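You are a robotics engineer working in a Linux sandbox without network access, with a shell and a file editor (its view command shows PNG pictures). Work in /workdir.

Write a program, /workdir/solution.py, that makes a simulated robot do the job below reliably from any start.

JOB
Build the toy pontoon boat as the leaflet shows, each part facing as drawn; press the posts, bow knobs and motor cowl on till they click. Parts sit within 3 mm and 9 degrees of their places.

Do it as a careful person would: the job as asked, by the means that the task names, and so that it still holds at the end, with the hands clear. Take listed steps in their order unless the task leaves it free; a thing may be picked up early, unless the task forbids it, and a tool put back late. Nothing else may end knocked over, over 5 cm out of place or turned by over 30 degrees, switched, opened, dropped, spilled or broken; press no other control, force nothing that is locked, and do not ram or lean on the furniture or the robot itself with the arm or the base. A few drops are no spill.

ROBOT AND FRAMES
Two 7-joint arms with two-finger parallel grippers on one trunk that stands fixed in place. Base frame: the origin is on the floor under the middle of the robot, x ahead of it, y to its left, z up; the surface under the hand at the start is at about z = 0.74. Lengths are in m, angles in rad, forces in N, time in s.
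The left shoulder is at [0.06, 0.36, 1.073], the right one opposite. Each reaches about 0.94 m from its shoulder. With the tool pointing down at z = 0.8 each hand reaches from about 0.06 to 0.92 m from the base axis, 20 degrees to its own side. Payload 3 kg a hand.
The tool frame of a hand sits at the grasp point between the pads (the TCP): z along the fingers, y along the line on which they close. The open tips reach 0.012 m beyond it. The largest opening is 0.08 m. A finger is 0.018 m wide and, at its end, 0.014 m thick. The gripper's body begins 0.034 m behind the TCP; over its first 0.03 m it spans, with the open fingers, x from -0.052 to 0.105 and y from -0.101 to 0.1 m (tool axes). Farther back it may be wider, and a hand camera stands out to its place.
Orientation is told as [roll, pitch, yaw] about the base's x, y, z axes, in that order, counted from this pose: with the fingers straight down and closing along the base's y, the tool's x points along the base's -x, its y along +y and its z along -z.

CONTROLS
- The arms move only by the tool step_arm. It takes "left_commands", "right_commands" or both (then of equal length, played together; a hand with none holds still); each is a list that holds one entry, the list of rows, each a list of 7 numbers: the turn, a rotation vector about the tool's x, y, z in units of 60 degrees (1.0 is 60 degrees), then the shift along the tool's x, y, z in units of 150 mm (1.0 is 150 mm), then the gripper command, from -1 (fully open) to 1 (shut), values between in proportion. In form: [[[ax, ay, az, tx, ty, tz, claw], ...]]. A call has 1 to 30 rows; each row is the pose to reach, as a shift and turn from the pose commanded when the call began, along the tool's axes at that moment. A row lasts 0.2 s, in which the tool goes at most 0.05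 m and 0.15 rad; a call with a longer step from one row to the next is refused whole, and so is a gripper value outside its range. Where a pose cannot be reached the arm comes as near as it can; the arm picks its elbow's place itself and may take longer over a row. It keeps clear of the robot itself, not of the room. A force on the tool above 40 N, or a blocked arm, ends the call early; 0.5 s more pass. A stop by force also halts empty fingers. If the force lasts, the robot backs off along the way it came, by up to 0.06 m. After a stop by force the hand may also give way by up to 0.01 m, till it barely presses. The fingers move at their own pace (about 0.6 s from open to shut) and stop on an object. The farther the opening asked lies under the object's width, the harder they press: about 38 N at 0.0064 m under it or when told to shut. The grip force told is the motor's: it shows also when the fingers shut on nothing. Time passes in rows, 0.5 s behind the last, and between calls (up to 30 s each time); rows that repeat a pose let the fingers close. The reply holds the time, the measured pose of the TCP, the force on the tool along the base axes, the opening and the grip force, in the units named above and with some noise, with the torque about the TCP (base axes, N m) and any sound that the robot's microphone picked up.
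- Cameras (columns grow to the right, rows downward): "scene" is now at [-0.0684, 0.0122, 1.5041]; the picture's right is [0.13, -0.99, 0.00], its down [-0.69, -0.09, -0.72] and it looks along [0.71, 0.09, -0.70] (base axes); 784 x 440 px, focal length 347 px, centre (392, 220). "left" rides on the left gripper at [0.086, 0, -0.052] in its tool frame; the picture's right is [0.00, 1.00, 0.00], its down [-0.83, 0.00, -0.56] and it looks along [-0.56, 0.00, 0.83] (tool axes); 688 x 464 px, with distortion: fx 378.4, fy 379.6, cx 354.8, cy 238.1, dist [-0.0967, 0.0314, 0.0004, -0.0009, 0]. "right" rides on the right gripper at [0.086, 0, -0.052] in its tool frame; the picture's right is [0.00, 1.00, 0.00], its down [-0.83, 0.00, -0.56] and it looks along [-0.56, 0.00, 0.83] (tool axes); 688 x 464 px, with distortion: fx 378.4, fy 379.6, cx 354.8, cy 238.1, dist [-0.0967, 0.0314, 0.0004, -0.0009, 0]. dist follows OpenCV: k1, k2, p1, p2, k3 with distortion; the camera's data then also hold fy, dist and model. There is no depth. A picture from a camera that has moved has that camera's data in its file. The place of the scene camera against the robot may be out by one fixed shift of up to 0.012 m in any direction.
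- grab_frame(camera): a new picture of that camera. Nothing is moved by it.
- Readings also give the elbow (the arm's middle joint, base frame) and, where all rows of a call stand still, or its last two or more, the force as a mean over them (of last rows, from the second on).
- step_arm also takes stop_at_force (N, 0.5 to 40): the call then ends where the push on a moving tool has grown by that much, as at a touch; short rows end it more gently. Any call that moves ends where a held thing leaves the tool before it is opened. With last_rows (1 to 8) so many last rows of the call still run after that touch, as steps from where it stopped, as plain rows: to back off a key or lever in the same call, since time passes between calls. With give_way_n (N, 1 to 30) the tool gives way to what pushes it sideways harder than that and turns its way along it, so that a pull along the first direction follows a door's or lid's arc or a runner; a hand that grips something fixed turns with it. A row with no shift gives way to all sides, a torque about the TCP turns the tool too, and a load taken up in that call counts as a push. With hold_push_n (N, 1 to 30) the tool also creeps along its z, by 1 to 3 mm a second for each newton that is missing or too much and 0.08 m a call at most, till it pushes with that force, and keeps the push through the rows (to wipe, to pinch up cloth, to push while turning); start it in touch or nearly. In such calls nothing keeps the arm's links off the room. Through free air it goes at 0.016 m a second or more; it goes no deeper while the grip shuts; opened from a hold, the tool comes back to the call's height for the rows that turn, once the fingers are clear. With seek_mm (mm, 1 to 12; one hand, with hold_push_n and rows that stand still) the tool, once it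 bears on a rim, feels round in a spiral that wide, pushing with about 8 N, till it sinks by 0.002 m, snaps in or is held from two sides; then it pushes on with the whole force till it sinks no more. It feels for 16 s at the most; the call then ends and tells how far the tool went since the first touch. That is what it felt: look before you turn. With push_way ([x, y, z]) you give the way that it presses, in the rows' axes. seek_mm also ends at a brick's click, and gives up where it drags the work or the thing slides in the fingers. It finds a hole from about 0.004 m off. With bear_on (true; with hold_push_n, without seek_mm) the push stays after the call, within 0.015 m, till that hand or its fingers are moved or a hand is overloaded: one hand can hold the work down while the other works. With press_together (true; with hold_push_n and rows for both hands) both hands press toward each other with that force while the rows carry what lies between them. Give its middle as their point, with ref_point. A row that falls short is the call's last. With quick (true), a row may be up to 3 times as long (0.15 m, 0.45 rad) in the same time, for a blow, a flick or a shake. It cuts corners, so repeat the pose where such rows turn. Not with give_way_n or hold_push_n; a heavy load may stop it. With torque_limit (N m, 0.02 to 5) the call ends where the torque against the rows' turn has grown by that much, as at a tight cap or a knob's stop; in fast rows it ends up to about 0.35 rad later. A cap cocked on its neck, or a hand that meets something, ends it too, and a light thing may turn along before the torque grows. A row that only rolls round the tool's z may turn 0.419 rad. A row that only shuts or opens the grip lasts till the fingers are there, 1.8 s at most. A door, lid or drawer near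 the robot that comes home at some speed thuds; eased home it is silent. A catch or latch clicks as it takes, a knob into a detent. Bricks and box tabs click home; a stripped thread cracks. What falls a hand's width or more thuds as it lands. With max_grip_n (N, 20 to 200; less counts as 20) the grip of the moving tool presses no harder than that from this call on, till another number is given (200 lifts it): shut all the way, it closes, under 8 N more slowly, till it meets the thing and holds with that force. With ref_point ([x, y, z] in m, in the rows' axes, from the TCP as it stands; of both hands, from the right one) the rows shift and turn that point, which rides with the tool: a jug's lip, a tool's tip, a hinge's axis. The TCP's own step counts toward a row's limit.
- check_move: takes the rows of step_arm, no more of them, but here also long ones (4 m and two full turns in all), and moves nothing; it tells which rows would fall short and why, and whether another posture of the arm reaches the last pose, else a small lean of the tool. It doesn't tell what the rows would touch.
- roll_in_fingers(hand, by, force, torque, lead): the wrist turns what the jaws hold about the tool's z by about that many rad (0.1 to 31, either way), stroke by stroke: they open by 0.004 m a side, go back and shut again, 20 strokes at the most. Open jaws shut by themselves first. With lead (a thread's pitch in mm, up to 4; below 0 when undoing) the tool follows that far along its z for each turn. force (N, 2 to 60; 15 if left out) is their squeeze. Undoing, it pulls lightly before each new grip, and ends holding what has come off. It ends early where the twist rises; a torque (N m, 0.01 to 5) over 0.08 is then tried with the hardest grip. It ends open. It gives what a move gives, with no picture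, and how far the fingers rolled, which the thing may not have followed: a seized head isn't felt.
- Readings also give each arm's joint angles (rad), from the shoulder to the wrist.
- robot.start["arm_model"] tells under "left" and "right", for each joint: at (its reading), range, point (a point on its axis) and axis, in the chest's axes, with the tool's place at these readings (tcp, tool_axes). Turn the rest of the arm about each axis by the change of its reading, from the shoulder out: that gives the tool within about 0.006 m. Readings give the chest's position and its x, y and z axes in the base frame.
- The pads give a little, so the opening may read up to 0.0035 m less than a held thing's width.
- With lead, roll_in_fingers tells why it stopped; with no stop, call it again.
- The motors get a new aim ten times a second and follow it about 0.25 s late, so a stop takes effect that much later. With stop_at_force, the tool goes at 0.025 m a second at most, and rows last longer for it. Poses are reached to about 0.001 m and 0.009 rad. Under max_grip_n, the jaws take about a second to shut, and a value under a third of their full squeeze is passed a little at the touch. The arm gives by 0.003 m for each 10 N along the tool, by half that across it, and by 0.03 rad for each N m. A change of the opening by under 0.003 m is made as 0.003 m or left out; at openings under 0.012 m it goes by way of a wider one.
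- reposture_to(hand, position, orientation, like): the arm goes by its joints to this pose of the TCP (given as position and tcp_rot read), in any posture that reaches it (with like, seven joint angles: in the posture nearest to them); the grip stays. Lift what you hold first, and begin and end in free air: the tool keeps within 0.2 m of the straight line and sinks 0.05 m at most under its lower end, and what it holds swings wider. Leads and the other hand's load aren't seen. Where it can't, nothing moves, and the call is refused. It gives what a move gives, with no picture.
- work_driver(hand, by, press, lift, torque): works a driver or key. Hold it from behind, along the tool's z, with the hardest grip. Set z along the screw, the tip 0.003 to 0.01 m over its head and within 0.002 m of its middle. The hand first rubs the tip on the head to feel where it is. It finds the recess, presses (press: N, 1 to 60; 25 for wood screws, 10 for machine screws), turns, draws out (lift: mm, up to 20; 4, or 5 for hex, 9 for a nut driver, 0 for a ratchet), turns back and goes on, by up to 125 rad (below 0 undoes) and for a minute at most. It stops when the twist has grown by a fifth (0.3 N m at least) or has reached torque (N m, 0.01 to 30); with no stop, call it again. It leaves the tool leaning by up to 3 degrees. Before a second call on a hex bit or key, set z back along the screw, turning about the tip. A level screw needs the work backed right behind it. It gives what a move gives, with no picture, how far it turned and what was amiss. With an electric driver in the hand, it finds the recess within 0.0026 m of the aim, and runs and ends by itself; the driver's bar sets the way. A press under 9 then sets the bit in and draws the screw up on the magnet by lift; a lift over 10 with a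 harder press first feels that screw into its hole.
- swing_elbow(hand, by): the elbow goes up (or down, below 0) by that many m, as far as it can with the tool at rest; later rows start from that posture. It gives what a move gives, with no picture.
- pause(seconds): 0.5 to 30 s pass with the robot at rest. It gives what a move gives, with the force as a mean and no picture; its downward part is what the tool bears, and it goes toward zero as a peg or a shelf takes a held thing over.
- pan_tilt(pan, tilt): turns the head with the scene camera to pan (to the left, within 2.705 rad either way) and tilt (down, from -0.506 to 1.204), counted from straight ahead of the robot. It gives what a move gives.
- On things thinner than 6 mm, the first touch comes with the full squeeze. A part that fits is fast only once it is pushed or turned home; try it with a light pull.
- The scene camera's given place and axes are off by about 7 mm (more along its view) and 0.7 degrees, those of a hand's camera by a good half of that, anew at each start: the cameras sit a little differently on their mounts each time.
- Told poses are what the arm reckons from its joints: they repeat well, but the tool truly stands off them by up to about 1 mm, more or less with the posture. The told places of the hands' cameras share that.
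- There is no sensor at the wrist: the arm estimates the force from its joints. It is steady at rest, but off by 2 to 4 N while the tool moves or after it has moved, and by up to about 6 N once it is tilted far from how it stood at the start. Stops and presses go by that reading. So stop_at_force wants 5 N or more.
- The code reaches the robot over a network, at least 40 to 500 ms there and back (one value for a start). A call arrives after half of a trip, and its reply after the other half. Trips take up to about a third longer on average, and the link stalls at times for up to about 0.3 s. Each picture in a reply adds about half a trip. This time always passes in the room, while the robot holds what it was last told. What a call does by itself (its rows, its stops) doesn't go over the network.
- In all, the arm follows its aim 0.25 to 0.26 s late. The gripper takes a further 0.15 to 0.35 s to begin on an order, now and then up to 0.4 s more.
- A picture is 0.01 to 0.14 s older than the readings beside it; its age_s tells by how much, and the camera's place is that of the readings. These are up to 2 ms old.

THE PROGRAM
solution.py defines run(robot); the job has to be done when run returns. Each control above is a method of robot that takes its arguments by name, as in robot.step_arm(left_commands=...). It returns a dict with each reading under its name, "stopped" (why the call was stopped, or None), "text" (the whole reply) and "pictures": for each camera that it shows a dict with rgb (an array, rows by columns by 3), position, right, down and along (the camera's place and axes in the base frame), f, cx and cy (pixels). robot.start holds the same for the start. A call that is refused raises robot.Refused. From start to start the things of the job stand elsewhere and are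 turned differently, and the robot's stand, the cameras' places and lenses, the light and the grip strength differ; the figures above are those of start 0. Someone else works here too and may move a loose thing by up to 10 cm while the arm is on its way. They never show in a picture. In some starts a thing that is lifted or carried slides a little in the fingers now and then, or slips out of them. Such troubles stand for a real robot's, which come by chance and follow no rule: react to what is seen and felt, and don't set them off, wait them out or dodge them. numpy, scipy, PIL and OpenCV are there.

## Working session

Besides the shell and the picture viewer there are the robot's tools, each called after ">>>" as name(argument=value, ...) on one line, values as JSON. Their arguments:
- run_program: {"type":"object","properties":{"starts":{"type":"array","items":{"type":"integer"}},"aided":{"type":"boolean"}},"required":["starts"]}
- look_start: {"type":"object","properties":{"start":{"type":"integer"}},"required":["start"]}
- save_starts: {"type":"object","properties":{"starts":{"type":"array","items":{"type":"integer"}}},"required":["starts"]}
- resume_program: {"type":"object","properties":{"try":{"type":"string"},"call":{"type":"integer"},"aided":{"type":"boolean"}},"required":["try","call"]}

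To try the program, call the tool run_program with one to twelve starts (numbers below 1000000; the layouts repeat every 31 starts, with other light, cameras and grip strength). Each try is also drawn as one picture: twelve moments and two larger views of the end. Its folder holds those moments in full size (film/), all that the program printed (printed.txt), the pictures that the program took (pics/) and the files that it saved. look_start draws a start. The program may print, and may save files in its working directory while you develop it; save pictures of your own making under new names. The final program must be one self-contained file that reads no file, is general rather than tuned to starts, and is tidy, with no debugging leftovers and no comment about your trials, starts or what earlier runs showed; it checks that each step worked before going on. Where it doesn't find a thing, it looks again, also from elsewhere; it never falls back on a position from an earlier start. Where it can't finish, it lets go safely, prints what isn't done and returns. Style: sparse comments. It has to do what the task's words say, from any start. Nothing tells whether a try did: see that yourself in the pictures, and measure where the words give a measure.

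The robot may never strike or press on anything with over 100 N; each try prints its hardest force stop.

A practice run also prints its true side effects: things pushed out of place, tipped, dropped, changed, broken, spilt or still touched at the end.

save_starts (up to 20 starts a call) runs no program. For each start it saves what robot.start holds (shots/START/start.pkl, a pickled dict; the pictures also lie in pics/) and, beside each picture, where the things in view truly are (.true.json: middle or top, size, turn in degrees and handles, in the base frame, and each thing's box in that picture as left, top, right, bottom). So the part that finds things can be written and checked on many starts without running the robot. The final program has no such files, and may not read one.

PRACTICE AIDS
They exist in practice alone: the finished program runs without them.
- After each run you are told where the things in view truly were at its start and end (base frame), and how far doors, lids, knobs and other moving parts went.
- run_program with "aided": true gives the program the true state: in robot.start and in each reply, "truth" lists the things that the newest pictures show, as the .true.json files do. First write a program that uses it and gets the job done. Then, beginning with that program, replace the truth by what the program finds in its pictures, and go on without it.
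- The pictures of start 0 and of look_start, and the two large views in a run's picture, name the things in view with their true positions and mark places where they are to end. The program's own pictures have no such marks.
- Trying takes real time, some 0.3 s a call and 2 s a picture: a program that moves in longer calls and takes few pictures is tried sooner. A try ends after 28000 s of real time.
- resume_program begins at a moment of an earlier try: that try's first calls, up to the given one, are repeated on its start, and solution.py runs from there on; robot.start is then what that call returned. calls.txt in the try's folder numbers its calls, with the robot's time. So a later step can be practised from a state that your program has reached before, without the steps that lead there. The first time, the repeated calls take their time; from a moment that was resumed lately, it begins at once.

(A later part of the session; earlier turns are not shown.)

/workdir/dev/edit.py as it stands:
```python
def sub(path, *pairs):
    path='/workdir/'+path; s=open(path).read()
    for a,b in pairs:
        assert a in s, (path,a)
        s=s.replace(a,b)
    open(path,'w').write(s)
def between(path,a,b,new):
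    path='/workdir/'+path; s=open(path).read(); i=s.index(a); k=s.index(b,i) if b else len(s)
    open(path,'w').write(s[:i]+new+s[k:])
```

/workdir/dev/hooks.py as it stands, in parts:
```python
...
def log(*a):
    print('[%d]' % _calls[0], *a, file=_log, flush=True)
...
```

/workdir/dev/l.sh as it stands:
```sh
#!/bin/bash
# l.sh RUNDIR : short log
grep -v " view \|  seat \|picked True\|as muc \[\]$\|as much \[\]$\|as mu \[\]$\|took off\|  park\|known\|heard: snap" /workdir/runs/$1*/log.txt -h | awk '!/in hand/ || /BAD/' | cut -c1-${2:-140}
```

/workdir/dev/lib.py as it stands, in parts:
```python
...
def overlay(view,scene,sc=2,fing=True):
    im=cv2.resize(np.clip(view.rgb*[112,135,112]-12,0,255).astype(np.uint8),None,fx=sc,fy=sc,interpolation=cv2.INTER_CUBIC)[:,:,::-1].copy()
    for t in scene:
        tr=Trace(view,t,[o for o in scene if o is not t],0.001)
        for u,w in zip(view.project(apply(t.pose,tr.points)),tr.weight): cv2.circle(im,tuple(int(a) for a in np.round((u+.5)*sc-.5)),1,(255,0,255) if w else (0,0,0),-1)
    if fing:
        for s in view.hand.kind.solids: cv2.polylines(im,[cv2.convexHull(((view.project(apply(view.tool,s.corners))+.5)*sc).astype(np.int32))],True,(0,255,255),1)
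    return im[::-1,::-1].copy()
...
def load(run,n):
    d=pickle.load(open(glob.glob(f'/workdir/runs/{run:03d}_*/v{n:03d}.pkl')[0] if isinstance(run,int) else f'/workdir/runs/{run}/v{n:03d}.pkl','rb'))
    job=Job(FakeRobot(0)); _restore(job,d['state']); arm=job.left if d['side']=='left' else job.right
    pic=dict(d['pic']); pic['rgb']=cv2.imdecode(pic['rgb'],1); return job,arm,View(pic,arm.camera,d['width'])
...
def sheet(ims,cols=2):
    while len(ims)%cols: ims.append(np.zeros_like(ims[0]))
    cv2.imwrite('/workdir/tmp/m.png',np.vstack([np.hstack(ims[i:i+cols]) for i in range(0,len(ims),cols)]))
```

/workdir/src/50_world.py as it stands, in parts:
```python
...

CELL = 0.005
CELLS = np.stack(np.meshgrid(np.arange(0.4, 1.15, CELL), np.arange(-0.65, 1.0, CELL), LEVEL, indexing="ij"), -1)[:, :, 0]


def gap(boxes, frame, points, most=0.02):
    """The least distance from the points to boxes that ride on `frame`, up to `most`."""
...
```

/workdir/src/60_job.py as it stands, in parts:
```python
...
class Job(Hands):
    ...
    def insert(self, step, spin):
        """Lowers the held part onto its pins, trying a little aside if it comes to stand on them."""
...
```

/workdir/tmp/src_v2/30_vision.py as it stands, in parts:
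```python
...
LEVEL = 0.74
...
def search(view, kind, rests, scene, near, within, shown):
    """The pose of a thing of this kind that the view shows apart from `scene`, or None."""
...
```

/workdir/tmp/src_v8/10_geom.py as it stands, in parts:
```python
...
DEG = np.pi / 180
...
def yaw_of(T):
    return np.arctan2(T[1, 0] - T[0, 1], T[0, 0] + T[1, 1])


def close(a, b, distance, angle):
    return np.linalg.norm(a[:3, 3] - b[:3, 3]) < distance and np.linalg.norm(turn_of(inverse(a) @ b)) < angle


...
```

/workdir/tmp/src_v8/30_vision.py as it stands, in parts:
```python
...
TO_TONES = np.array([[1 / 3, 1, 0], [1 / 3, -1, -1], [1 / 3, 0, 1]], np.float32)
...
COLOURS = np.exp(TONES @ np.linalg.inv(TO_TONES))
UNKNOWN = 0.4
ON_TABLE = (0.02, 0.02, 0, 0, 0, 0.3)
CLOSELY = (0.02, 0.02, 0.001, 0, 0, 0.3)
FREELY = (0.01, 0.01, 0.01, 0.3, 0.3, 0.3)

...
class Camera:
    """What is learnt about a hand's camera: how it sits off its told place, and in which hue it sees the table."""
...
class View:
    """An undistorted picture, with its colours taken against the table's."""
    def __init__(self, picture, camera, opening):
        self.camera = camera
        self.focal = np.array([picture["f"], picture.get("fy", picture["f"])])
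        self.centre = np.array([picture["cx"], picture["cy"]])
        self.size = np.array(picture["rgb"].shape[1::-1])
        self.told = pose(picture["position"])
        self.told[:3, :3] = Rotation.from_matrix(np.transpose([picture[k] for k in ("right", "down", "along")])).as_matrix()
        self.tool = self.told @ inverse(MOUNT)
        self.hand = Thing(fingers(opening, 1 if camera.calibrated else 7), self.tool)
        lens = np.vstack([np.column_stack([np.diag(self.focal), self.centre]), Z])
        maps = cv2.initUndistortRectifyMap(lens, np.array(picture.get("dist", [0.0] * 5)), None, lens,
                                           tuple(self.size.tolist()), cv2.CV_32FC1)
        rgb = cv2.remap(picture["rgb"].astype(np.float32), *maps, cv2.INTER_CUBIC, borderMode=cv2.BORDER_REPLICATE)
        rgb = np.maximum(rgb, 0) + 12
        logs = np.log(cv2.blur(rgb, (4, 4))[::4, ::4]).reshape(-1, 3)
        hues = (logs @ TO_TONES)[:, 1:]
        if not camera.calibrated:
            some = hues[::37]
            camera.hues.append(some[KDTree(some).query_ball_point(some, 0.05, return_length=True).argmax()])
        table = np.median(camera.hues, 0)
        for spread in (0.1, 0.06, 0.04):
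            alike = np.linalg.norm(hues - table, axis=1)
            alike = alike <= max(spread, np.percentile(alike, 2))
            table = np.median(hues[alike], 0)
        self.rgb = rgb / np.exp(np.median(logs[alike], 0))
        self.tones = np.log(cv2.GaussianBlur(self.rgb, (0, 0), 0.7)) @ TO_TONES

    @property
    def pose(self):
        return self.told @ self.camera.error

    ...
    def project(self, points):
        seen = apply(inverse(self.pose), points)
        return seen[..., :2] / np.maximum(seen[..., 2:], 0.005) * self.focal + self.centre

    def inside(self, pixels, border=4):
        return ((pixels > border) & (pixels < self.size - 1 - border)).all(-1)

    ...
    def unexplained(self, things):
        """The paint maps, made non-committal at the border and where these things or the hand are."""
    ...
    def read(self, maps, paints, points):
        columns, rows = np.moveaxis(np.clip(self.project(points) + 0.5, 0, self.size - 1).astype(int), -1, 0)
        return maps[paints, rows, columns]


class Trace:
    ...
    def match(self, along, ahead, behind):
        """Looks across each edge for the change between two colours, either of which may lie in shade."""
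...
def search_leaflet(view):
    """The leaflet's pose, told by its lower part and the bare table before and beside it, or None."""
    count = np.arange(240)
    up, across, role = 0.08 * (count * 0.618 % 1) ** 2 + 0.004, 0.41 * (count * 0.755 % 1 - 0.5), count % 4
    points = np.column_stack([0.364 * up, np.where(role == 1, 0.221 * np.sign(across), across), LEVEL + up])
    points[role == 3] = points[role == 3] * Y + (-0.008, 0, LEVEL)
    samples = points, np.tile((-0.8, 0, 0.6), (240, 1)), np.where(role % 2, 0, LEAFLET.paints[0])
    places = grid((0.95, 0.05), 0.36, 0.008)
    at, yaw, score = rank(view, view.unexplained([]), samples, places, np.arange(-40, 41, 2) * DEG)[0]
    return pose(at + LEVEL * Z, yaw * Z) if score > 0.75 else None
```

>>> run_program(starts=[47,71,74,67,65,66,69,73])

```text
start 47: the program ran to its end; ended at 1347 s after 749 calls; force stops 0; side effects: none; picture: runs/033_start47/film.png
truly, at the start (base frame, m): boat hull middle [0.8, 0.15, 0.768], turned -87.0 degrees; middle plank middle [0.755, 0.416, 0.749], turned 4.0 degrees; red edged plank middle [0.731, 0.604, 0.749], turned 7.0 degrees; green edged plank middle [0.761, 0.494, 0.749], turned -2.0 degrees; toy bench middle [0.565, 0.028, 0.757], turned -82.0 degrees; toy bench middle [0.763, -0.116, 0.757], turned -77.0 degrees; toy bench middle [0.868, -0.093, 0.757], turned -76.0 degrees; helm console middle [0.805, -0.214, 0.763], turned -89.0 degrees; helm chair middle [0.675, -0.134, 0.761], turned -87.0 degrees; toy table middle [0.72, -0.198, 0.756], turned -120.0 degrees; toy cooler middle [0.883, -0.254, 0.752], turned -110.0 degrees; toy outboard middle [0.778, -0.279, 0.768], turned -104.0 degrees; boat canopy middle [0.618, 0.273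, 0.75], turned -1.0 degrees; motor cowl middle [0.711, -0.257, 0.752], turned -85.0 degrees; red bow knob middle [0.57, -0.068, 0.748], turned -80.0 degrees; green bow knob middle [0.553, -0.205, 0.748], turned -115.0 degrees
truly, at the end (base frame, m): boat hull middle [0.706, 0.257, 0.768], turned -11.0 degrees; middle plank middle [0.715, 0.256, 0.787], turned -11.0 degrees; red edged plank middle [0.723, 0.305, 0.787], turned -11.0 degrees; green edged plank middle [0.705, 0.207, 0.787], turned -11.0 degrees; toy bench middle [0.665, 0.319, 0.804], turned -11.0 degrees; toy bench middle [0.781, 0.296, 0.804], turned -11.0 degrees; toy bench middle [0.761, 0.194, 0.804], turned 169.0 degrees; helm console middle [0.671, 0.216, 0.81], turned -11.0 degrees; helm chair middle [0.628, 0.224, 0.808], turned -12.0 degrees; toy table middle [0.772, 0.245, 0.803], turned 49.0 degrees; toy cooler middle [0.636, 0.271, 0.799], turned -12.0 degrees; toy outboard middle [0.554, 0.287, 0.78], turned -11.0 degrees; boat canopy middle [0.655, 0.267, 0.873], turned 170.0 degrees; motor cowl middle [0.554, 0.287, 0.811], turned 80.0 degrees; red bow knob middle [0.836, 0.292, 0.797], turned -84.0 degrees; green bow knob middle [0.814, 0.177, 0.796], turned -119.0 degrees
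Not done: the red bow knob is in its seat, but was not heard to click.

start 71: the program ran to its end; ended at 140 s after 38 calls; force stops 0; side effects: none; picture: runs/033_start71/film.png
truly, at the start (base frame, m): boat hull middle [0.817, 0.15, 0.768], turned -105.0 degrees; middle plank middle [0.702, 0.407, 0.749], turned 0.0 degrees; red edged plank middle [0.765, 0.613, 0.749], turned -19.0 degrees; green edged plank middle [0.683, 0.483, 0.749], turned -4.0 degrees; toy bench middle [0.664, -0.082, 0.757], turned -86.0 degrees; toy bench middle [0.77, -0.086, 0.757], turned -101.0 degrees; toy bench middle [0.845, -0.128, 0.757], turned -68.0 degrees; helm console middle [0.938, -0.211, 0.763], turned -95.0 degrees; helm chair middle [0.824, -0.207, 0.761], turned -64.0 degrees; toy table middle [0.644, -0.166, 0.756], turned -126.0 degrees; toy cooler middle [0.884, -0.313, 0.752], turned -106.0 degrees; toy outboard middle [0.751, -0.251, 0.768], turned -65.0 degrees; boat canopy middle [0.602, 0.29, 0.75], turned -4.0 degrees; motor cowl middle [0.604, -0.248, 0.752], turned -69.0 degrees; red bow knob middle [0.56, -0.038, 0.748], turned -67.0 degrees; green bow knob middle [0.72, -0.148, 0.748], turned -117.0 degrees
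truly, at the end (base frame, m): boat hull middle [0.817, 0.15, 0.768], turned -105.0 degrees; middle plank middle [0.702, 0.407, 0.749], turned 0.0 degrees; red edged plank middle [0.765, 0.613, 0.749], turned -19.0 degrees; green edged plank middle [0.683, 0.483, 0.749], turned -4.0 degrees; toy bench middle [0.664, -0.082, 0.757], turned -86.0 degrees; toy bench middle [0.77, -0.086, 0.757], turned -101.0 degrees; toy bench middle [0.845, -0.128, 0.757], turned -68.0 degrees; helm console middle [0.938, -0.211, 0.763], turned -95.0 degrees; helm chair middle [0.824, -0.207, 0.761], turned -64.0 degrees; toy table middle [0.644, -0.166, 0.756], turned -126.0 degrees; toy cooler middle [0.884, -0.313, 0.752], turned -106.0 degrees; toy outboard middle [0.751, -0.251, 0.768], turned -65.0 degrees; boat canopy middle [0.602, 0.29, 0.75], turned -4.0 degrees; motor cowl middle [0.604, -0.248, 0.752], turned -69.0 degrees; red bow knob middle [0.56, -0.038, 0.748], turned -67.0 degrees; green bow knob middle [0.72, -0.148, 0.748], turned -117.0 degrees
rivals.insert(0, fitted(max(slid, key=lambda thing: sum(
                            ~~~^^^^^^^^^^^^^^^^^^^^^^^^^^^^^
        Trace(view, thing, scene, 0.003).share() for view in views)).pose))
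        ^^^^^^^^^^^^^^^^^^^^^^^^^^^^^^^^^^^^^^^^^^^^^^^^^^^^^^^^^^^^
  File "solution.py", line 735, in <lambda>
    rivals.insert(0, fitted(max(slid, key=lambda thing: sum(
                                                        ~~~^
        Trace(view, thing, scene, 0.003).share() for view in views)).pose))
        ^^^^^^^^^^^^^^^^^^^^^^^^^^^^^^^^^^^^^^^^^^^^^^^^^^^^^^^^^^^
  File "solution.py", line 736, in <genexpr>
    Trace(view, thing, scene, 0.003).share() for view in views)).pose))
    ~~~~~^^^^^^^^^^^^^^^^^^^^^^^^^^^
  File "solution.py", line 499, in __init__
    at = np.arange(0, total[-1], 2)
                      ~~~~~^^^^
IndexError: index -1 is out of bounds for axis 0 with size 0

start 74: the program ran to its end; ended at 1479 s after 826 calls; force stops 0; side effects: none; picture: runs/033_start74/film.png
truly, at the start (base frame, m): boat hull middle [0.823, 0.141, 0.768], turned -108.0 degrees; middle plank middle [0.703, 0.392, 0.749], turned 4.0 degrees; red edged plank middle [0.714, 0.614, 0.749], turned 2.0 degrees; green edged plank middle [0.697, 0.497, 0.749], turned 3.0 degrees; toy bench middle [0.655, -0.124, 0.757], turned -88.0 degrees; toy bench middle [0.765, -0.097, 0.757], turned -97.0 degrees; toy bench middle [0.85, -0.092, 0.757], turned -99.0 degrees; helm console middle [0.834, -0.223, 0.763], turned -92.0 degrees; helm chair middle [0.895, -0.178, 0.761], turned -109.0 degrees; toy table middle [0.665, -0.225, 0.756], turned -86.0 degrees; toy cooler middle [0.843, -0.293, 0.752], turned -123.0 degrees; toy outboard middle [0.842, -0.164, 0.768], turned -95.0 degrees; boat canopy middle [0.606, 0.249, 0.75], turned 7.0 degrees; motor cowl middle [0.739, -0.187, 0.752], turned -121.0 degrees; red bow knob middle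 [0.56, -0.067, 0.748], turned -120.0 degrees; green bow knob middle [0.651, -0.183, 0.748], turned -112.0 degrees
truly, at the end (base frame, m): boat hull middle [0.688, 0.245, 0.768], turned -4.0 degrees; middle plank middle [0.696, 0.244, 0.787], turned -4.0 degrees; red edged plank middle [0.7, 0.294, 0.787], turned -4.0 degrees; green edged plank middle [0.692, 0.195, 0.787], turned -4.0 degrees; toy bench middle [0.641, 0.3, 0.804], turned -5.0 degrees; toy bench middle [0.759, 0.291, 0.804], turned -4.0 degrees; toy bench middle [0.75, 0.189, 0.804], turned 176.0 degrees; helm console middle [0.657, 0.199, 0.81], turned -3.0 degrees; helm chair middle [0.614, 0.202, 0.808], turned -4.0 degrees; toy table middle [0.754, 0.24, 0.803], turned 87.0 degrees; toy cooler middle [0.616, 0.25, 0.799], turned 176.0 degrees; toy outboard middle [0.534, 0.257, 0.78], turned -5.0 degrees; boat canopy middle [0.636, 0.248, 0.873], turned -4.0 degrees; motor cowl middle [0.534, 0.256, 0.811], turned 53.0 degrees; red bow knob middle [0.813, 0.294, 0.796], turned 27.0 degrees; green bow knob middle [0.805, 0.178, 0.796], turned -91.0 degrees

start 67: the program ran to its end; ended at 1590 s after 766 calls; force stops 0; side effects: none; picture: runs/033_start67/film.png
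truly, at the start (base frame, m): boat hull middle [0.774, 0.12, 0.768], turned -90.0 degrees; middle plank middle [0.735, 0.406, 0.749], turned 1.0 degrees; red edged plank middle [0.734, 0.624, 0.749], turned 5.0 degrees; green edged plank middle [0.662, 0.486, 0.749], turned -2.0 degrees; toy bench middle [0.643, -0.124, 0.757], turned -105.0 degrees; toy bench middle [0.753, -0.11, 0.757], turned -79.0 degrees; toy bench middle [0.811, -0.102, 0.757], turned -88.0 degrees; helm console middle [0.809, -0.18, 0.763], turned -76.0 degrees; helm chair middle [0.738, -0.202, 0.761], turned -118.0 degrees; toy table middle [0.67, -0.211, 0.756], turned -96.0 degrees; toy cooler middle [0.821, -0.245, 0.752], turned -89.0 degrees; toy outboard middle [0.763, -0.282, 0.768], turned -64.0 degrees; boat canopy middle [0.615, 0.28, 0.75], turned -4.0 degrees; motor cowl middle [0.614, -0.232, 0.752], turned -76.0 degrees; red bow knob middle [0.565, -0.125, 0.748], turned -87.0 degrees; green bow knob middle [0.583, -0.056, 0.748], turned -96.0 degrees
truly, at the end (base frame, m): boat hull middle [0.695, 0.27, 0.768], turned -1.0 degrees; middle plank middle [0.704, 0.27, 0.787], turned -1.0 degrees; red edged plank middle [0.704, 0.32, 0.787], turned -1.0 degrees; green edged plank middle [0.704, 0.22, 0.787], turned -1.0 degrees; toy bench middle [0.645, 0.323, 0.804], turned -1.0 degrees; toy bench middle [0.762, 0.322, 0.804], turned 0.0 degrees; toy bench middle [0.761, 0.218, 0.804], turned 179.0 degrees; helm console middle [0.668, 0.223, 0.81], turned -1.0 degrees; helm chair middle [0.625, 0.223, 0.808], turned 0.0 degrees; toy table middle [0.762, 0.27, 0.803], turned 84.0 degrees; toy cooler middle [0.624, 0.271, 0.799], turned -180.0 degrees; toy outboard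 middle [0.54, 0.272, 0.78], turned -1.0 degrees; boat canopy middle [0.644, 0.271, 0.873], turned 179.0 degrees; motor cowl middle [0.541, 0.272, 0.811], turned -65.0 degrees; red bow knob middle [0.818, 0.327, 0.796], turned -108.0 degrees; green bow knob middle [0.816, 0.211, 0.796], turned 41.0 degrees

start 65: the program ran to its end; ended at 1521 s after 805 calls; force stops 0; side effects: none; picture: runs/033_start65/film.png
truly, at the start (base frame, m): boat hull middle [0.804, 0.188, 0.768], turned -95.0 degrees; middle plank middle [0.705, 0.405, 0.749], turned 0.0 degrees; red edged plank middle [0.727, 0.586, 0.749], turned 5.0 degrees; green edged plank middle [0.691, 0.471, 0.749], turned -1.0 degrees; toy bench middle [0.677, -0.037, 0.757], turned -92.0 degrees; toy bench middle [0.773, -0.111, 0.757], turned -114.0 degrees; toy bench middle [0.853, -0.107, 0.757], turned -88.0 degrees; helm console middle [0.853, -0.194, 0.763], turned -92.0 degrees; helm chair middle [0.746, -0.217, 0.761], turned -118.0 degrees; toy table middle [0.692, -0.144, 0.756], turned -102.0 degrees; toy cooler middle [0.852, -0.271, 0.752], turned -52.0 degrees; toy outboard middle [0.632, -0.24, 0.768], turned -88.0 degrees; boat canopy middle [0.614, 0.264, 0.75], turned -8.0 degrees; motor cowl middle [0.74, -0.305, 0.752], turned -93.0 degrees; red bow knob middle [0.573, -0.121, 0.748], turned -84.0 degrees; green bow knob middle [0.697, -0.243, 0.748], turned -112.0 degrees
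truly, at the end (base frame, m): boat hull middle [0.699, 0.275, 0.768], turned -1.0 degrees; middle plank middle [0.707, 0.274, 0.787], turned -1.0 degrees; red edged plank middle [0.708, 0.324, 0.787], turned -1.0 degrees; green edged plank middle [0.706, 0.224, 0.787], turned -1.0 degrees; toy bench middle [0.648, 0.327, 0.804], turned -1.0 degrees; toy bench middle [0.766, 0.325, 0.804], turned -1.0 degrees; toy bench middle [0.764, 0.221, 0.804], turned 179.0 degrees; helm console middle [0.67, 0.227, 0.81], turned -2.0 degrees; helm chair middle [0.627, 0.227, 0.808], turned -1.0 degrees; toy table middle [0.765, 0.273, 0.803], turned -103.0 degrees; toy cooler middle [0.627, 0.276, 0.799], turned -1.0 degrees; toy outboard middle [0.544, 0.277, 0.78], turned -1.0 degrees; boat canopy middle [0.648, 0.275, 0.873], turned 179.0 degrees; motor cowl middle [0.544, 0.277, 0.811], turned 87.0 degrees; red bow knob middle [0.821, 0.331, 0.796], turned -106.0 degrees; green bow knob middle [0.819, 0.215, 0.796], turned 71.0 degrees

start 66: the program ran to its end; ended at 164 s after 38 calls; force stops 0; side effects: none; picture: runs/033_start66/film.png
truly, at the start (base frame, m): boat hull middle [0.784, 0.121, 0.768], turned -92.0 degrees; middle plank middle [0.67, 0.353, 0.749], turned 0.0 degrees; red edged plank middle [0.772, 0.619, 0.749], turned -12.0 degrees; green edged plank middle [0.712, 0.475, 0.749], turned 0.0 degrees; toy bench middle [0.649, -0.113, 0.757], turned -84.0 degrees; toy bench middle [0.753, -0.129, 0.757], turned -77.0 degrees; toy bench middle [0.826, -0.106, 0.757], turned -78.0 degrees; helm console middle [0.824, -0.215, 0.763], turned -100.0 degrees; helm chair middle [0.743, -0.207, 0.761], turned -90.0 degrees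; toy table middle [0.665, -0.242, 0.756], turned -108.0 degrees; toy cooler middle [0.843, -0.271, 0.752], turned -62.0 degrees; toy outboard middle [0.771, -0.284, 0.768], turned -78.0 degrees; boat canopy middle [0.601, 0.218, 0.75], turned -5.0 degrees; motor cowl middle [0.578, -0.238, 0.752], turned -122.0 degrees; red bow knob middle [0.582, -0.111, 0.748], turned -79.0 degrees; green bow knob middle [0.637, -0.192, 0.748], turned -111.0 degrees
truly, at the end (base frame, m): boat hull middle [0.784, 0.121, 0.768], turned -92.0 degrees; middle plank middle [0.67, 0.353, 0.749], turned 0.0 degrees; red edged plank middle [0.772, 0.619, 0.749], turned -12.0 degrees; green edged plank middle [0.712, 0.475, 0.749], turned 0.0 degrees; toy bench middle [0.649, -0.113, 0.757], turned -84.0 degrees; toy bench middle [0.753, -0.129, 0.757], turned -77.0 degrees; toy bench middle [0.826, -0.106, 0.757], turned -78.0 degrees; helm console middle [0.824, -0.215, 0.763], turned -100.0 degrees; helm chair middle [0.743, -0.207, 0.761], turned -90.0 degrees; toy table middle [0.665, -0.242, 0.756], turned -108.0 degrees; toy cooler middle [0.843, -0.271, 0.752], turned -62.0 degrees; toy outboard middle [0.771, -0.284, 0.768], turned -78.0 degrees; boat canopy middle [0.601, 0.218, 0.75], turned -5.0 degrees; motor cowl middle [0.578, -0.238, 0.752], turned -122.0 degrees; red bow knob middle [0.582, -0.111, 0.748], turned -79.0 degrees; green bow knob middle [0.637, -0.192, 0.748], turned -111.0 degrees
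rivals.insert(0, fitted(max(slid, key=lambda thing: sum(
                            ~~~^^^^^^^^^^^^^^^^^^^^^^^^^^^^^
        Trace(view, thing, scene, 0.003).share() for view in views)).pose))
        ^^^^^^^^^^^^^^^^^^^^^^^^^^^^^^^^^^^^^^^^^^^^^^^^^^^^^^^^^^^^
  File "solution.py", line 735, in <lambda>
    rivals.insert(0, fitted(max(slid, key=lambda thing: sum(
                                                        ~~~^
        Trace(view, thing, scene, 0.003).share() for view in views)).pose))
        ^^^^^^^^^^^^^^^^^^^^^^^^^^^^^^^^^^^^^^^^^^^^^^^^^^^^^^^^^^^
  File "solution.py", line 736, in <genexpr>
    Trace(view, thing, scene, 0.003).share() for view in views)).pose))
    ~~~~~^^^^^^^^^^^^^^^^^^^^^^^^^^^
  File "solution.py", line 499, in __init__
    at = np.arange(0, total[-1], 2)
                      ~~~~~^^^^
IndexError: index -1 is out of bounds for axis 0 with size 0

start 69: the program ran to its end; ended at 1391 s after 713 calls; force stops 0; side effects: none; picture: runs/033_start69/film.png
truly, at the start (base frame, m): boat hull middle [0.784, 0.138, 0.768], turned -88.0 degrees; middle plank middle [0.714, 0.395, 0.749], turned 1.0 degrees; red edged plank middle [0.75, 0.62, 0.749], turned 27.0 degrees; green edged plank middle [0.739, 0.47, 0.749], turned 0.0 degrees; toy bench middle [0.687, -0.118, 0.757], turned -100.0 degrees; toy bench middle [0.769, -0.09, 0.757], turned -81.0 degrees; toy bench middle [0.846, -0.128, 0.757], turned -84.0 degrees; helm console middle [0.895, -0.222, 0.763], turned -118.0 degrees; helm chair middle [0.755, -0.235, 0.761], turned -84.0 degrees; toy table middle [0.662, -0.215, 0.756], turned -87.0 degrees; toy cooler middle [0.858, -0.308, 0.752], turned -65.0 degrees; toy outboard middle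 [0.756, -0.313, 0.768], turned -91.0 degrees; boat canopy middle [0.614, 0.273, 0.75], turned -4.0 degrees; motor cowl middle [0.679, -0.288, 0.752], turned -67.0 degrees; red bow knob middle [0.654, -0.016, 0.748], turned -53.0 degrees; green bow knob middle [0.543, -0.195, 0.748], turned -122.0 degrees
truly, at the end (base frame, m): boat hull middle [0.694, 0.235, 0.768], turned -11.0 degrees; middle plank middle [0.703, 0.234, 0.787], turned -11.0 degrees; red edged plank middle [0.712, 0.283, 0.787], turned -11.0 degrees; green edged plank middle [0.692, 0.185, 0.787], turned -11.0 degrees; toy bench middle [0.654, 0.296, 0.804], turned -12.0 degrees; toy bench middle [0.769, 0.273, 0.804], turned -12.0 degrees; toy bench middle [0.748, 0.172, 0.804], turned 169.0 degrees; helm console middle [0.657, 0.194, 0.81], turned -11.0 degrees; helm chair middle [0.615, 0.202, 0.808], turned -11.0 degrees; toy table middle [0.759, 0.222, 0.803], turned -86.0 degrees; toy cooler middle [0.624, 0.25, 0.799], turned 169.0 degrees; toy outboard middle [0.542, 0.266, 0.78], turned -11.0 degrees; boat canopy middle [0.643, 0.245, 0.873], turned 168.0 degrees; motor cowl middle [0.543, 0.266, 0.811], turned 105.0 degrees; red bow knob middle [0.824, 0.268, 0.796], turned 145.0 degrees; green bow knob middle [0.801, 0.154, 0.796], turned -152.0 degrees

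start 73: the program ran to its end; ended at 1528 s after 774 calls; force stops 0; side effects: none; picture: runs/033_start73/film.png
truly, at the start (base frame, m): boat hull middle [0.799, 0.136, 0.768], turned -96.0 degrees; middle plank middle [0.756, 0.371, 0.749], turned -3.0 degrees; red edged plank middle [0.669, 0.576, 0.749], turned 2.0 degrees; green edged plank middle [0.725, 0.494, 0.749], turned -2.0 degrees; toy bench middle [0.642, -0.129, 0.757], turned -89.0 degrees; toy bench middle [0.712, -0.126, 0.757], turned -98.0 degrees; toy bench middle [0.845, -0.121, 0.757], turned -75.0 degrees; helm console middle [0.837, -0.201, 0.763], turned -72.0 degrees; helm chair middle [0.782, -0.199, 0.761], turned -112.0 degrees; toy table middle [0.649, -0.224, 0.756], turned -69.0 degrees; toy cooler middle [0.889, -0.218, 0.752], turned -101.0 degrees; toy outboard middle [0.754, -0.308, 0.768], turned -98.0 degrees; boat canopy middle [0.625, 0.245, 0.75], turned -3.0 degrees; motor cowl middle [0.707, -0.251, 0.752], turned -65.0 degrees; red bow knob middle [0.668, -0.05, 0.748], turned -105.0 degrees; green bow knob middle [0.591, -0.135, 0.748], turned -67.0 degrees
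truly, at the end (base frame, m): boat hull middle [0.697, 0.227, 0.768], turned -9.0 degrees; middle plank middle [0.706, 0.225, 0.787], turned -9.0 degrees; red edged plank middle [0.713, 0.275, 0.787], turned -9.0 degrees; green edged plank middle [0.697, 0.176, 0.787], turned -9.0 degrees; toy bench middle [0.655, 0.286, 0.804], turned -9.0 degrees; toy bench middle [0.771, 0.267, 0.804], turned -10.0 degrees; toy bench middle [0.753, 0.164, 0.804], turned 170.0 degrees; helm console middle [0.662, 0.183, 0.81], turned -10.0 degrees; helm chair middle [0.619, 0.19, 0.808], turned -9.0 degrees; toy table middle [0.763, 0.216, 0.803], turned -79.0 degrees; toy cooler middle [0.627, 0.238, 0.799], turned 171.0 degrees; toy outboard middle [0.544, 0.252, 0.78], turned -9.0 degrees; boat canopy middle [0.647, 0.234, 0.873], turned -9.0 degrees; motor cowl middle [0.544, 0.252, 0.811], turned 133.0 degrees; red bow knob middle [0.826, 0.264, 0.796], turned 101.0 degrees; green bow knob middle [0.807, 0.149, 0.796], turned 44.0 degrees
```

```bash
cd /workdir; tail -42 runs/033_start71/log.txt | grep -v "^ *[~^]*$" | cut -c1-170; grep -n "" runs/033_start47/log.txt | sed -n '/STEP 12/,/STEP 13/p' | cut -c1-170
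```

```text
  File "solution.py", line 1880, in run
    try: _run(_Robot(robot))
  File "solution.py", line 1789, in run
    job.build()
  File "solution.py", line 1778, in build
    self.insist(self.make_yard)
  File "solution.py", line 1769, in insist
    return action(*arguments)
  File "solution.py", line 1586, in make_yard
    self.find(*world.things)
  File "solution.py", line 1404, in find
    if (thing.lost or thing.pose is None and thing in needed) and not self.hunt(thing) and thing in needed:
  File "solution.py", line 1835, in f
    out = orig(self, *a, **k)
  File "solution.py", line 1396, in hunt
    if self.world.seek(view, thing, toppled=toppled) and self.inspect(thing):
  File "solution.py", line 1002, in seek
    best = best_of([view], thing.kind, places, scene)
  File "solution.py", line 735, in best_of
    rivals.insert(0, fitted(max(slid, key=lambda thing: sum(
        Trace(view, thing, scene, 0.003).share() for view in views)).pose))
  File "solution.py", line 735, in <lambda>
    rivals.insert(0, fitted(max(slid, key=lambda thing: sum(
        Trace(view, thing, scene, 0.003).share() for view in views)).pose))
  File "solution.py", line 736, in <genexpr>
    Trace(view, thing, scene, 0.003).share() for view in views)).pose))
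  File "solution.py", line 499, in __init__
    at = np.arange(0, total[-1], 2)
IndexError: index -1 is out of bounds for axis 0 with size 0
342:[541] STEP 12 red bow knob
343:[541] pick red bow knob left at [573. -67. 740.] yaw 0 cost 0.02 lean 0 open 31 grip [ 0.  0. 16.] to [834. 293. 787.] -11  
344:[543] view 108 left [572.7 -67.6 847.2] q [ 0.65  0.64  0.05  1.74 -0.04  0.76  0.73] w 30.7 cpu 127
345:[546] view 109 left [572.  -68.1 790.6] q [ 0.65  0.75  0.05  1.72 -0.05  0.67  0.73] w 30.7 cpu 127
346:[551]    took off by [-0.08  0.   -0.02] z 741.4
347:[552]    picked True w 13.9 [ 0.3  0.2 -0.6]
348:[555] view 110 left [833.6 293.5 841.2] q [ 0.08  1.03  0.01  1.06 -0.    1.05 -0.1 ] w 13.9 cpu 127
349:[555]    in hand moved [ 0.14  0.28 -0.05] [-0.    0.02 -0.  ] sh0.89 c0.99 p0.99 e0.94 f0.86
350:[555]    seat [833.2  292.38 787.31] -10.46 local [-0.59  0.17] sh0.30 c0.96 p0.76 e0.94 f1.00
351:[557] view 111 left [833.2 292.5 816.3] q [ 0.08  1.07  0.01  1.04 -0.    1.03 -0.09] w 13.9 cpu 127
352:[557]    in hand moved [ 0.06 -0.08 -0.07] [-0. -0.  0.] sh0.79 c0.98 p0.99 e0.92 f0.82
353:[557]    seat [833.4  292.42 787.03] -10.55 local [-0.5   0.24] sh0.24 c0.94 p0.90 e0.92 f0.32
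354:[561]     step_arm stopped in row 18 (left hand): the force on the tool changed by as muc []
355:[561]    push 10 N to 2.4 False
356:[562]     step_arm stopped in row 17 (left hand): the force on the tool changed by as muc []
357:[562]    push 26 N to -3.7 False
358:[565]     step_arm stopped in row 14 (left hand): the force on the tool changed by as muc []
359:[565]    push 31 N to -3.8 False
360:[568]     step_arm stopped in row 15 (left hand): the force on the tool changed by as muc []
361:[568]    push 34 N to -3.9 False
362:[571]     step_arm stopped in row 14 (left hand): the force on the tool changed by as muc []
363:[571]    push 34 N to -3.7 False
364:[577] view 112 left [836.7 292.4 868.4] q [ 0.08  1.    0.01  1.04 -0.01  1.1  -0.09] w 21.8 cpu 128
365:[577]    seat [837.68 291.34 787.11] -11.08 local [-0.02 -0.04] sh0.34 c0.94 p0.82 e0.87 f0.97
366:[577]    check True [-0.28  0.37  1.72] [-0.    0.49 -0.  ] sh0.96 c1.00 p1.00 e0.94 f0.94
367:[577] STEP 13 motor cowl
```

```bash
cd /workdir && for s in 47 74 67 65 69 73; do echo == $s; dev/l.sh 033_start$s 170 | grep -v "check True\|push 10 N to -\?[0-2]\.\|STEP\|\] pick \|push 26\|REVIEW \[\]\|in hand"; done
```

```text
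== 47
[41]    picked False w 39.9 [-0.4 -0.9  0.8]
[145]    push 10 N to 9.9 False
[416]    push 10 N to 7.3 False
[565]    push 31 N to -3.8 False
[568]    push 34 N to -3.9 False
[571]    push 34 N to -3.7 False
== 74
[31] HUNT helm console
[44]    rummaged 20 13 helm console True [ 834. -223.  763.] [0. 0. 1.] 0.90/0.96 0.83/0.81 0.74/0.57
[60]     step_arm stopped in row 11 (right hand): the held thing left the tool; the comm 0.0799 0.0 [0.4987, 0.601, 1.031] [0.6259, -0.3948, 0.7868] []
[60] TROUBLE the canopy has slipped out
[61] HUNT canopy
[68]    rummaged 26 3 canopy True [ 626. -396.  750.] [0. 0. 1.] 0.95/0.83 0.96/0.83 0.95/0.73
[138]    push 10 N to 11.1 False
[214]    push 10 N to 8.2 False
[294]    push 10 N to 7.8 False
[404]    obstacle outboard [ 842. -164.  768.]
[712]    push 10 N to 6.9 False
[720]    push 10 N to 6.9 False
== 67
[179]    picked False w 49.3 [-2.7  1.9 -0.7]
[179] HUNT cooler
[186]    rummaged 43 9 cooler True [754. 121. 753.] [0. 0. 1.] 0.00/0.00 0.87/0.94 0.90/0.96
[290]    push 10 N to 8.1 False
[343]    push 10 N to 8.3 False
[588]    push 10 N to 8.3 False
[600]    push 31 N to -2.2 False
[626]    push 10 N to 7.9 False
== 65
[77]    picked False w 22.8 [-1.3 -2.1  0.3]
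[107]    check False [0.52 0.99 4.59] [-0.07 -1.93  0.46] sh0.99 c0.94 p0.61 e0.98 f0.87
[107] TROUBLE the middle plank isn't in its seat
[108] HUNT middle plank
[115]    rummaged 32 6 middle plank True [705. 276. 792.] [0.04 0.01 1.  ] 0.92/0.97 0.98/0.98 0.82/0.92
[151]     step_arm stopped in row 4 (left hand): the held thing left the tool; the comman 0.0022 0.0801 [0.6904, 0.4676, 0.8203] [0.5001, -0.5993, 1.0295] []
[151] TROUBLE the green edged plank has slipped out
[152] HUNT green edged plank
[159]    rummaged 42 5 green edged plank True [692. 473. 749.] [0. 0. 1.] 0.95/0.85 0.95/0.98 0.91/0.98
[182]    push 10 N to -3.6 False
[305]    push 10 N to 8.3 False
[360]    push 10 N to 8.3 False
[432]     step_arm stopped in row 4 (right hand): the held thing left the tool; the comma 0.0163 0.0 [0.5006, 0.6014, 1.0307] [0.7492, -0.2071, 0.8404] []
[432] TROUBLE the helm chair has slipped out
[433] HUNT helm chair
[439]    rummaged 96 4 helm chair True [ 744. -217.  761.] [0. 0. 1.] 0.92/0.80 0.92/0.91 0.91/0.86
[624]    push 10 N to 3.2 False
[628]    push 31 N to 0.9 True
== 69
[281]    push 10 N to 9.2 False
[297]    picked False w 79.8 [-2.2  0.6 -0.8]
[617]    push 10 N to 7.0 False
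[625]    push 10 N to 8.5 False
== 73
[138]    push 10 N to 10.1 False
[151]    obstacle helm console [ 837. -200.  763.]
[408]    push 10 N to 7.4 False
[464]    push 10 N to 8.4 False
[663]    push 10 N to 7.0 False
[671]    push 10 N to 7.9 False
[703]    push 10 N to 6.7 False
[710]    push 10 N to 7.8 False
```

```bash
cd /workdir && head -30 runs/033_start71/log.txt | grep "known\|HUNT" | cut -c1-120 | tail -3; grep "HUNT" runs/033_start71/log.txt runs/033_start66/log.txt; python3 - <<'EOF'
import glob,re
for f in sorted(glob.glob('runs/0[2-3]*/log.txt')):
    cur=None;out=[]
    for l in open(f):
        m=re.match(r'\[\d+\] STEP (\d+) (.*)',l)
        if m: cur=m.group(2); 
        m=re.search(r'push (\d+) N to (\S+) (\w+)',l)
        if m and int(m.group(1))>20: out.append(f"{cur.split()[-1][0] if m.group(1)=='26' else '>'}{m.group(2)}{'' if m.group(3)=='True' else 'x'}")
    if out: print(f[5:16],' '.join(out))
EOF
```

```text
[25]    known 17 traces 25 [ 1.11 -1.    2.46] [ 0.1   0.25 -0.14]
[27]    known 17 traces 34 [ 1.77 -1.1   2.42] [ 0.05  0.14 -0.1 ]
[29]    known 17 traces 42 [ 1.59 -1.01  2.43] [ 0.09  0.16 -0.13]
runs/033_start71/log.txt:[31] HUNT leaflet
runs/033_start66/log.txt:[31] HUNT leaflet
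024_start32 k-0.6 k-2.8 c0.1 p-0.7 p-0.7 p-0.2 p0.1
024_start34 k-0.8 k0.1 c-0.0 p0.2 p-0.0 p0.7
024_start35 k-3.1 k-1.3 p0.2 p-0.9 p0.2 p0.1
024_start38 k-2.6 k0.1 c-5.0 p-0.5 p-2.2 p-0.4 p-0.3
024_start40 k-1.2 k-2.4 c-1.1 p-0.1 p-0.3 p-0.3
028_start12 k-2.3 p0.1 p-0.2 p-0.0 p-0.0
028_start13 k-0.9 k0.1 p0.0 p-0.8 p0.1 p-1.6
028_start15 k-1.1 k0.7 c-0.3 p0.2 p-0.6 p0.3 p0.4
028_start16 k-0.9 k-1.1 c-0.5 p-1.0 p0.5 p-0.4
030_start18 k-2.3 k-0.3 c0.5 p0.3 p-0.6 p0.0 p0.1
030_start19 k-2.2 p-0.3 p-0.9 p-0.3 p-0.2
030_start43 k0.6 k-0.4 c-0.2 p0.7 p-0.2 p-0.3 p-0.9
030_start45 k-0.8 c-0.4 p-0.7 p-0.8 p-0.4 p-0.8
033_start47 k-0.3 k-3.7x >-3.8x >-3.9x >-3.7x c-0.5 p-0.0 p0.4 p-0.0 p0.2
033_start65 k-1.2 k2.0x >0.9 c-0.7 p0.2 p-0.2 p-0.3 p0.2
033_start67 k-0.4 k2.7x >-2.2x c0.5 p-2.9 p0.4 p-2.7 p0.1
033_start69 k-0.1 k-0.4 c-0.1 p-0.6 p-0.2 p-0.2 p0.4
033_start73 k0.0 k-4.3 c-1.3 p-0.7 p-1.5 p-1.3 p-5.2
033_start74 k-2.4 k-1.2 c0.9 p-1.7 p-2.5 p0.2 p-0.4
```

```bash
cd /workdir && cat > dev/t_leaf2.py <<'EOF'
exec(open('/workdir/dev/lib.py').read())
import inspect
_rank=rank; last=[None]
def rank(*a):
    out=_rank(*a); last[0]=out[0]; return out
for d in sys.argv[1:] or sorted(glob.glob('/workdir/runs/0[23][034-9]_*')):
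    run=d.split('/')[-1]
    if not glob.glob(f'/workdir/runs/{run}/v015.pkl'): continue
    out=[]
    for n in (1,):
        job,arm,v=load(run,n)
        if arm.camera.calibrated: break
        arm.camera.hues=arm.camera.hues[-1:]
        search_leaflet(v); at,yaw,sc=last[0]; out.append('%s %.0f s%.2f'%((at[:2]*1e3).round(),yaw/DEG,sc))
    if out: print(run,*out)
EOF
timeout 500 python3 dev/t_leaf2.py; timeout 100 python3 - <<'EOF'
exec(open('/workdir/dev/lib.py').read())
ims=[]
for r in ('033_start71','033_start66'):
    job,arm,v=load(r,1); ims.append(overlay(v,[],1,False)); 
    m=v.unexplained([]); ims.append((np.dstack([m[2],m[0],m[1]])*255).astype(np.uint8)[::-1,::-1])
sheet(ims)
EOF
```

```text
024_start31 [1046.   66.] 18 s0.82
024_start32 [958. 106.] 4 s0.89
024_start34 [934. -78.] -6 s0.83
024_start35 [1262. -286.] -12 s0.63
024_start38 [1270. -174.] 2 s0.62
024_start40 [1046.  114.] 8 s0.91
028_start12 [990. -14.] -4 s0.79
028_start13 [1014.   90.] -6 s0.89
028_start14 [1046.   98.] 14 s0.83
028_start15 [974. -54.] 8 s0.88
028_start16 [1006.   26.] 16 s0.87
030_start17 [1070. -246.] 10 s0.61
030_start18 [982. -54.] -2 s0.78
030_start19 [1014.   74.] 10 s0.90
030_start43 [990.  -6.] -4 s0.81
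030_start45 [1054.   90.] 16 s0.82
030_start47 [1006.   26.] 14 s0.91
033_start47 [1006.   26.] 14 s0.91
033_start65 [926. -70.] -4 s0.89
033_start66 [1286. -206.] -2 s0.62
033_start67 [1230. -262.] 26 s0.62
033_start69 [918.  50.] -8 s0.76
033_start71 [1046.  130.] 8 s0.70
033_start73 [966. 106.] -14 s0.91
033_start74 [1238. -158.] 4 s0.64
```

View /workdir/tmp/m.png

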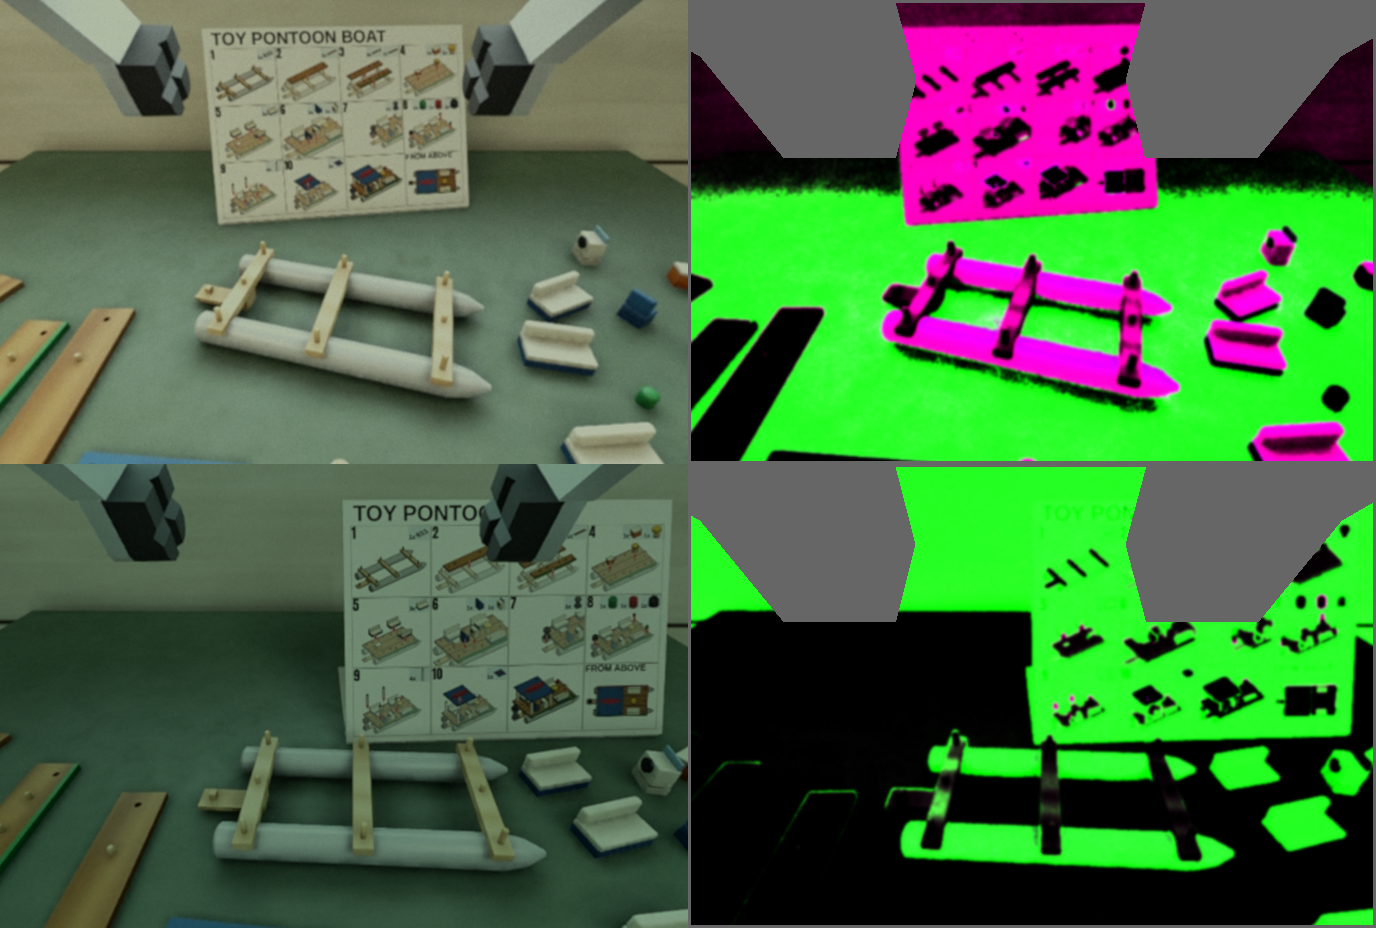

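```bash
cd /workdir && python3 - <<'EOF'
import sys; sys.path.insert(0,'dev')
from edit import *
sub('src/30_vision.py',
("""        logs = np.log(cv2.blur(rgb, (4, 4))[::4, ::4]).reshape(-1, 3)
        hues = (logs @ TO_TONES)[:, 1:]
        if not camera.calibrated:
            some = hues[::37]
            camera.hues.append(some[KDTree(some).query_ball_point(some, 0.05, return_length=True).argmax()])
        table = np.median(camera.hues, 0)
        for spread in (0.1, 0.06, 0.04):
            alike = np.linalg.norm(hues - table, axis=1)
            alike = alike <= max(spread, np.percentile(alike, 2))
            table = np.median(hues[alike], 0)
        self.rgb = rgb / np.exp(np.median(logs[alike], 0))
        self.tones = np.log(cv2.GaussianBlur(self.rgb, (0, 0), 0.7)) @ TO_TONES
""","""        self.rgb = rgb / self.table_colour(rgb)
        self.tones = np.log(cv2.GaussianBlur(self.rgb, (0, 0), 0.7)) @ TO_TONES

    def table_colour(self, rgb):
        \"\"\"The colour of the table here; its hue is learnt as the commonest one on the table's near half.\"\"\"
        logs = np.log(cv2.blur(rgb, (4, 4)))
        if not self.camera.calibrated:
            pixels = self.project(CELLS[30:100:2, ::2].reshape(-1, 3))
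            columns, rows = pixels[self.inside(pixels)].astype(int).T
            hues = logs[rows, columns] @ TO_TONES[:, 1:]
            self.camera.hues.append(hues[KDTree(hues).query_ball_point(hues, 0.05, return_length=True).argmax()])
        logs = logs[::4, ::4].reshape(-1, 3)
        hues, table = logs @ TO_TONES[:, 1:], np.median(self.camera.hues, 0)
        for spread in (0.1, 0.06, 0.04):
            distances = np.linalg.norm(hues - table, axis=1)
            alike = distances <= max(spread, np.percentile(distances, 2))
            table = np.median(hues[alike], 0)
        return np.exp(np.median(logs[alike], 0))
"""),
("at = np.arange(0, total[-1], 2)\n        edge","at = np.arange(0, lengths.sum() - 1e-6, 2)\n        edge"),
("""or None.\"\"\"
    count = np.arange(240)""","""and its score.\"\"\"
    count = np.arange(240)"""),
("    return pose(at + LEVEL * Z, yaw * Z) if score > 0.75 else None","    return pose(at + LEVEL * Z, yaw * Z), score"),
("UNKNOWN = 0.4\n","UNKNOWN = 0.4\nCELL = 0.005\nCELLS = np.stack(np.meshgrid(np.arange(0.4, 1.15, CELL), np.arange(-0.65, 1.0, CELL), LEVEL, indexing=\"ij\"), -1)[:, :, 0]\n"))
sub('src/50_world.py',
("""CELL = 0.005
CELLS = np.stack(np.meshgrid(np.arange(0.4, 1.15, CELL), np.arange(-0.65, 1.0, CELL), LEVEL, indexing="ij"), -1)[:, :, 0]


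""",""))
EOF
cat > dev/t_leaf2.py <<'EOF'
exec(open('/workdir/dev/lib.py').read())
for d in sys.argv[1:] or sorted(glob.glob('/workdir/runs/0[23][038]_*')):
    run=d.split('/')[-1]
    if not glob.glob(f'/workdir/runs/{run}/v015.pkl'): continue
    out=[]; cams={'left':Camera(),'right':Camera()}
    for n in range(1,15):
        d=pickle.load(open(f'/workdir/runs/{run}/v{n:03d}.pkl','rb'))
        if d['state']['arms'][1][1]: break
        pic=dict(d['pic']); pic['rgb']=cv2.imdecode(pic['rgb'],1); v=View(pic,cams[d['side']],d['width'])
        out.append((*search_leaflet(v),n))
    best=max(out,key=lambda o:o[1]); agree=[close(o[0],best[0],0.025,0.1) for o in out]
    print(run,(best[0][:2,3]*1e3).round(),'%.0f'%(yaw_of(best[0])/DEG),'true',' '.join('%d:%.2f'%(o[2],o[1]) for o,a in zip(out,agree) if a),'| other',' '.join('%d:%.2f(%.0f)'%(o[2],o[1],1e3*np.linalg.norm((o[0]-best[0])[:2,3])) for o,a in zip(out,agree) if not a and o[1]>.55),'hue spread %.2f'%max(np.ptp(c.hues,axis=0).max() for c in cams.values()),flush=True)
EOF
timeout 560 python3 dev/t_leaf2.py
```

```text
Traceback (most recent call last):
  File "/workdir/dev/t_leaf2.py", line 11, in <module>
    best=max(out,key=lambda o:o[1]); agree=[close(o[0],best[0],0.025,0.1) for o in out]
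ValueError: max() iterable argument is empty
```

```bash
cd /workdir && python3 - <<'EOF'
import glob,re,collections
import numpy as np
tab=collections.defaultdict(list); perrun={}
for f in sorted(glob.glob('runs/0[23][0348]_*/log.txt')):
    cur=None;k=0;out=[]
    for l in open(f):
        m=re.match(r'\[\d+\] pick (.*?) (left|right) at.*lean (\d+)',l)
        if m: cur=m.group(1);lean=m.group(3);k=0
        m=re.search(r'push 10 N to (\S+) (\w+)',l)
        if m:
            z=float(m.group(1))
            if z<(6 if cur in('post','motor cowl') or 'knob' in cur else 4):
                tab[cur].append(k)
                if k: out.append(f'{cur.split()[-1][:5]}{"/"+lean if lean!="0" else ""}:{k}')
            k+=1
    print(f[5:16],' '.join(out))
for k,v in tab.items(): print(k,np.bincount(v))
EOF
```

```text
020_start37 
023_start33 
024_start31 
024_start32 conso:1
024_start34 coole:1
024_start35 
024_start38 plank:1 chair:1
024_start40 plank:1
028_start12 plank:1 bench:1 bench:1
028_start13 plank:2
028_start14 
028_start15 bench/10:1 bench:1 chair:1
028_start16 plank:1 coole:4 chair:1
030_start17 coole:1 bench:1
030_start18 plank:2 coole:4 outbo:1 knob:2
030_start19 plank/10:4 chair:2
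030_start43 coole:1 conso:1 knob:2
030_start45 
030_start47 
033_start47 plank:1 chair:1
033_start65 bench/10:1 bench:1
033_start66 
033_start67 bench:1 bench:1 knob:1 cowl/10:1
033_start69 bench:1 post:2
033_start71 
033_start73 plank:1 chair:1 conso:1 post:2 post:2
033_start74 plank:1 coole:1 bench:1 post:2
bench [53 11]
middle plank [22  0  1]
red edged plank [16  5  1]
green edged plank [19  2  0  0  1]
cooler [15  4  0  0  2]
toy table [21]
helm chair [14  5  1]
helm console [16  3]
outboard [18  1]
green bow knob [19]
red bow knob [16  1  2]
motor cowl [18  1]
post [72  0  4]
canopy [19]
```

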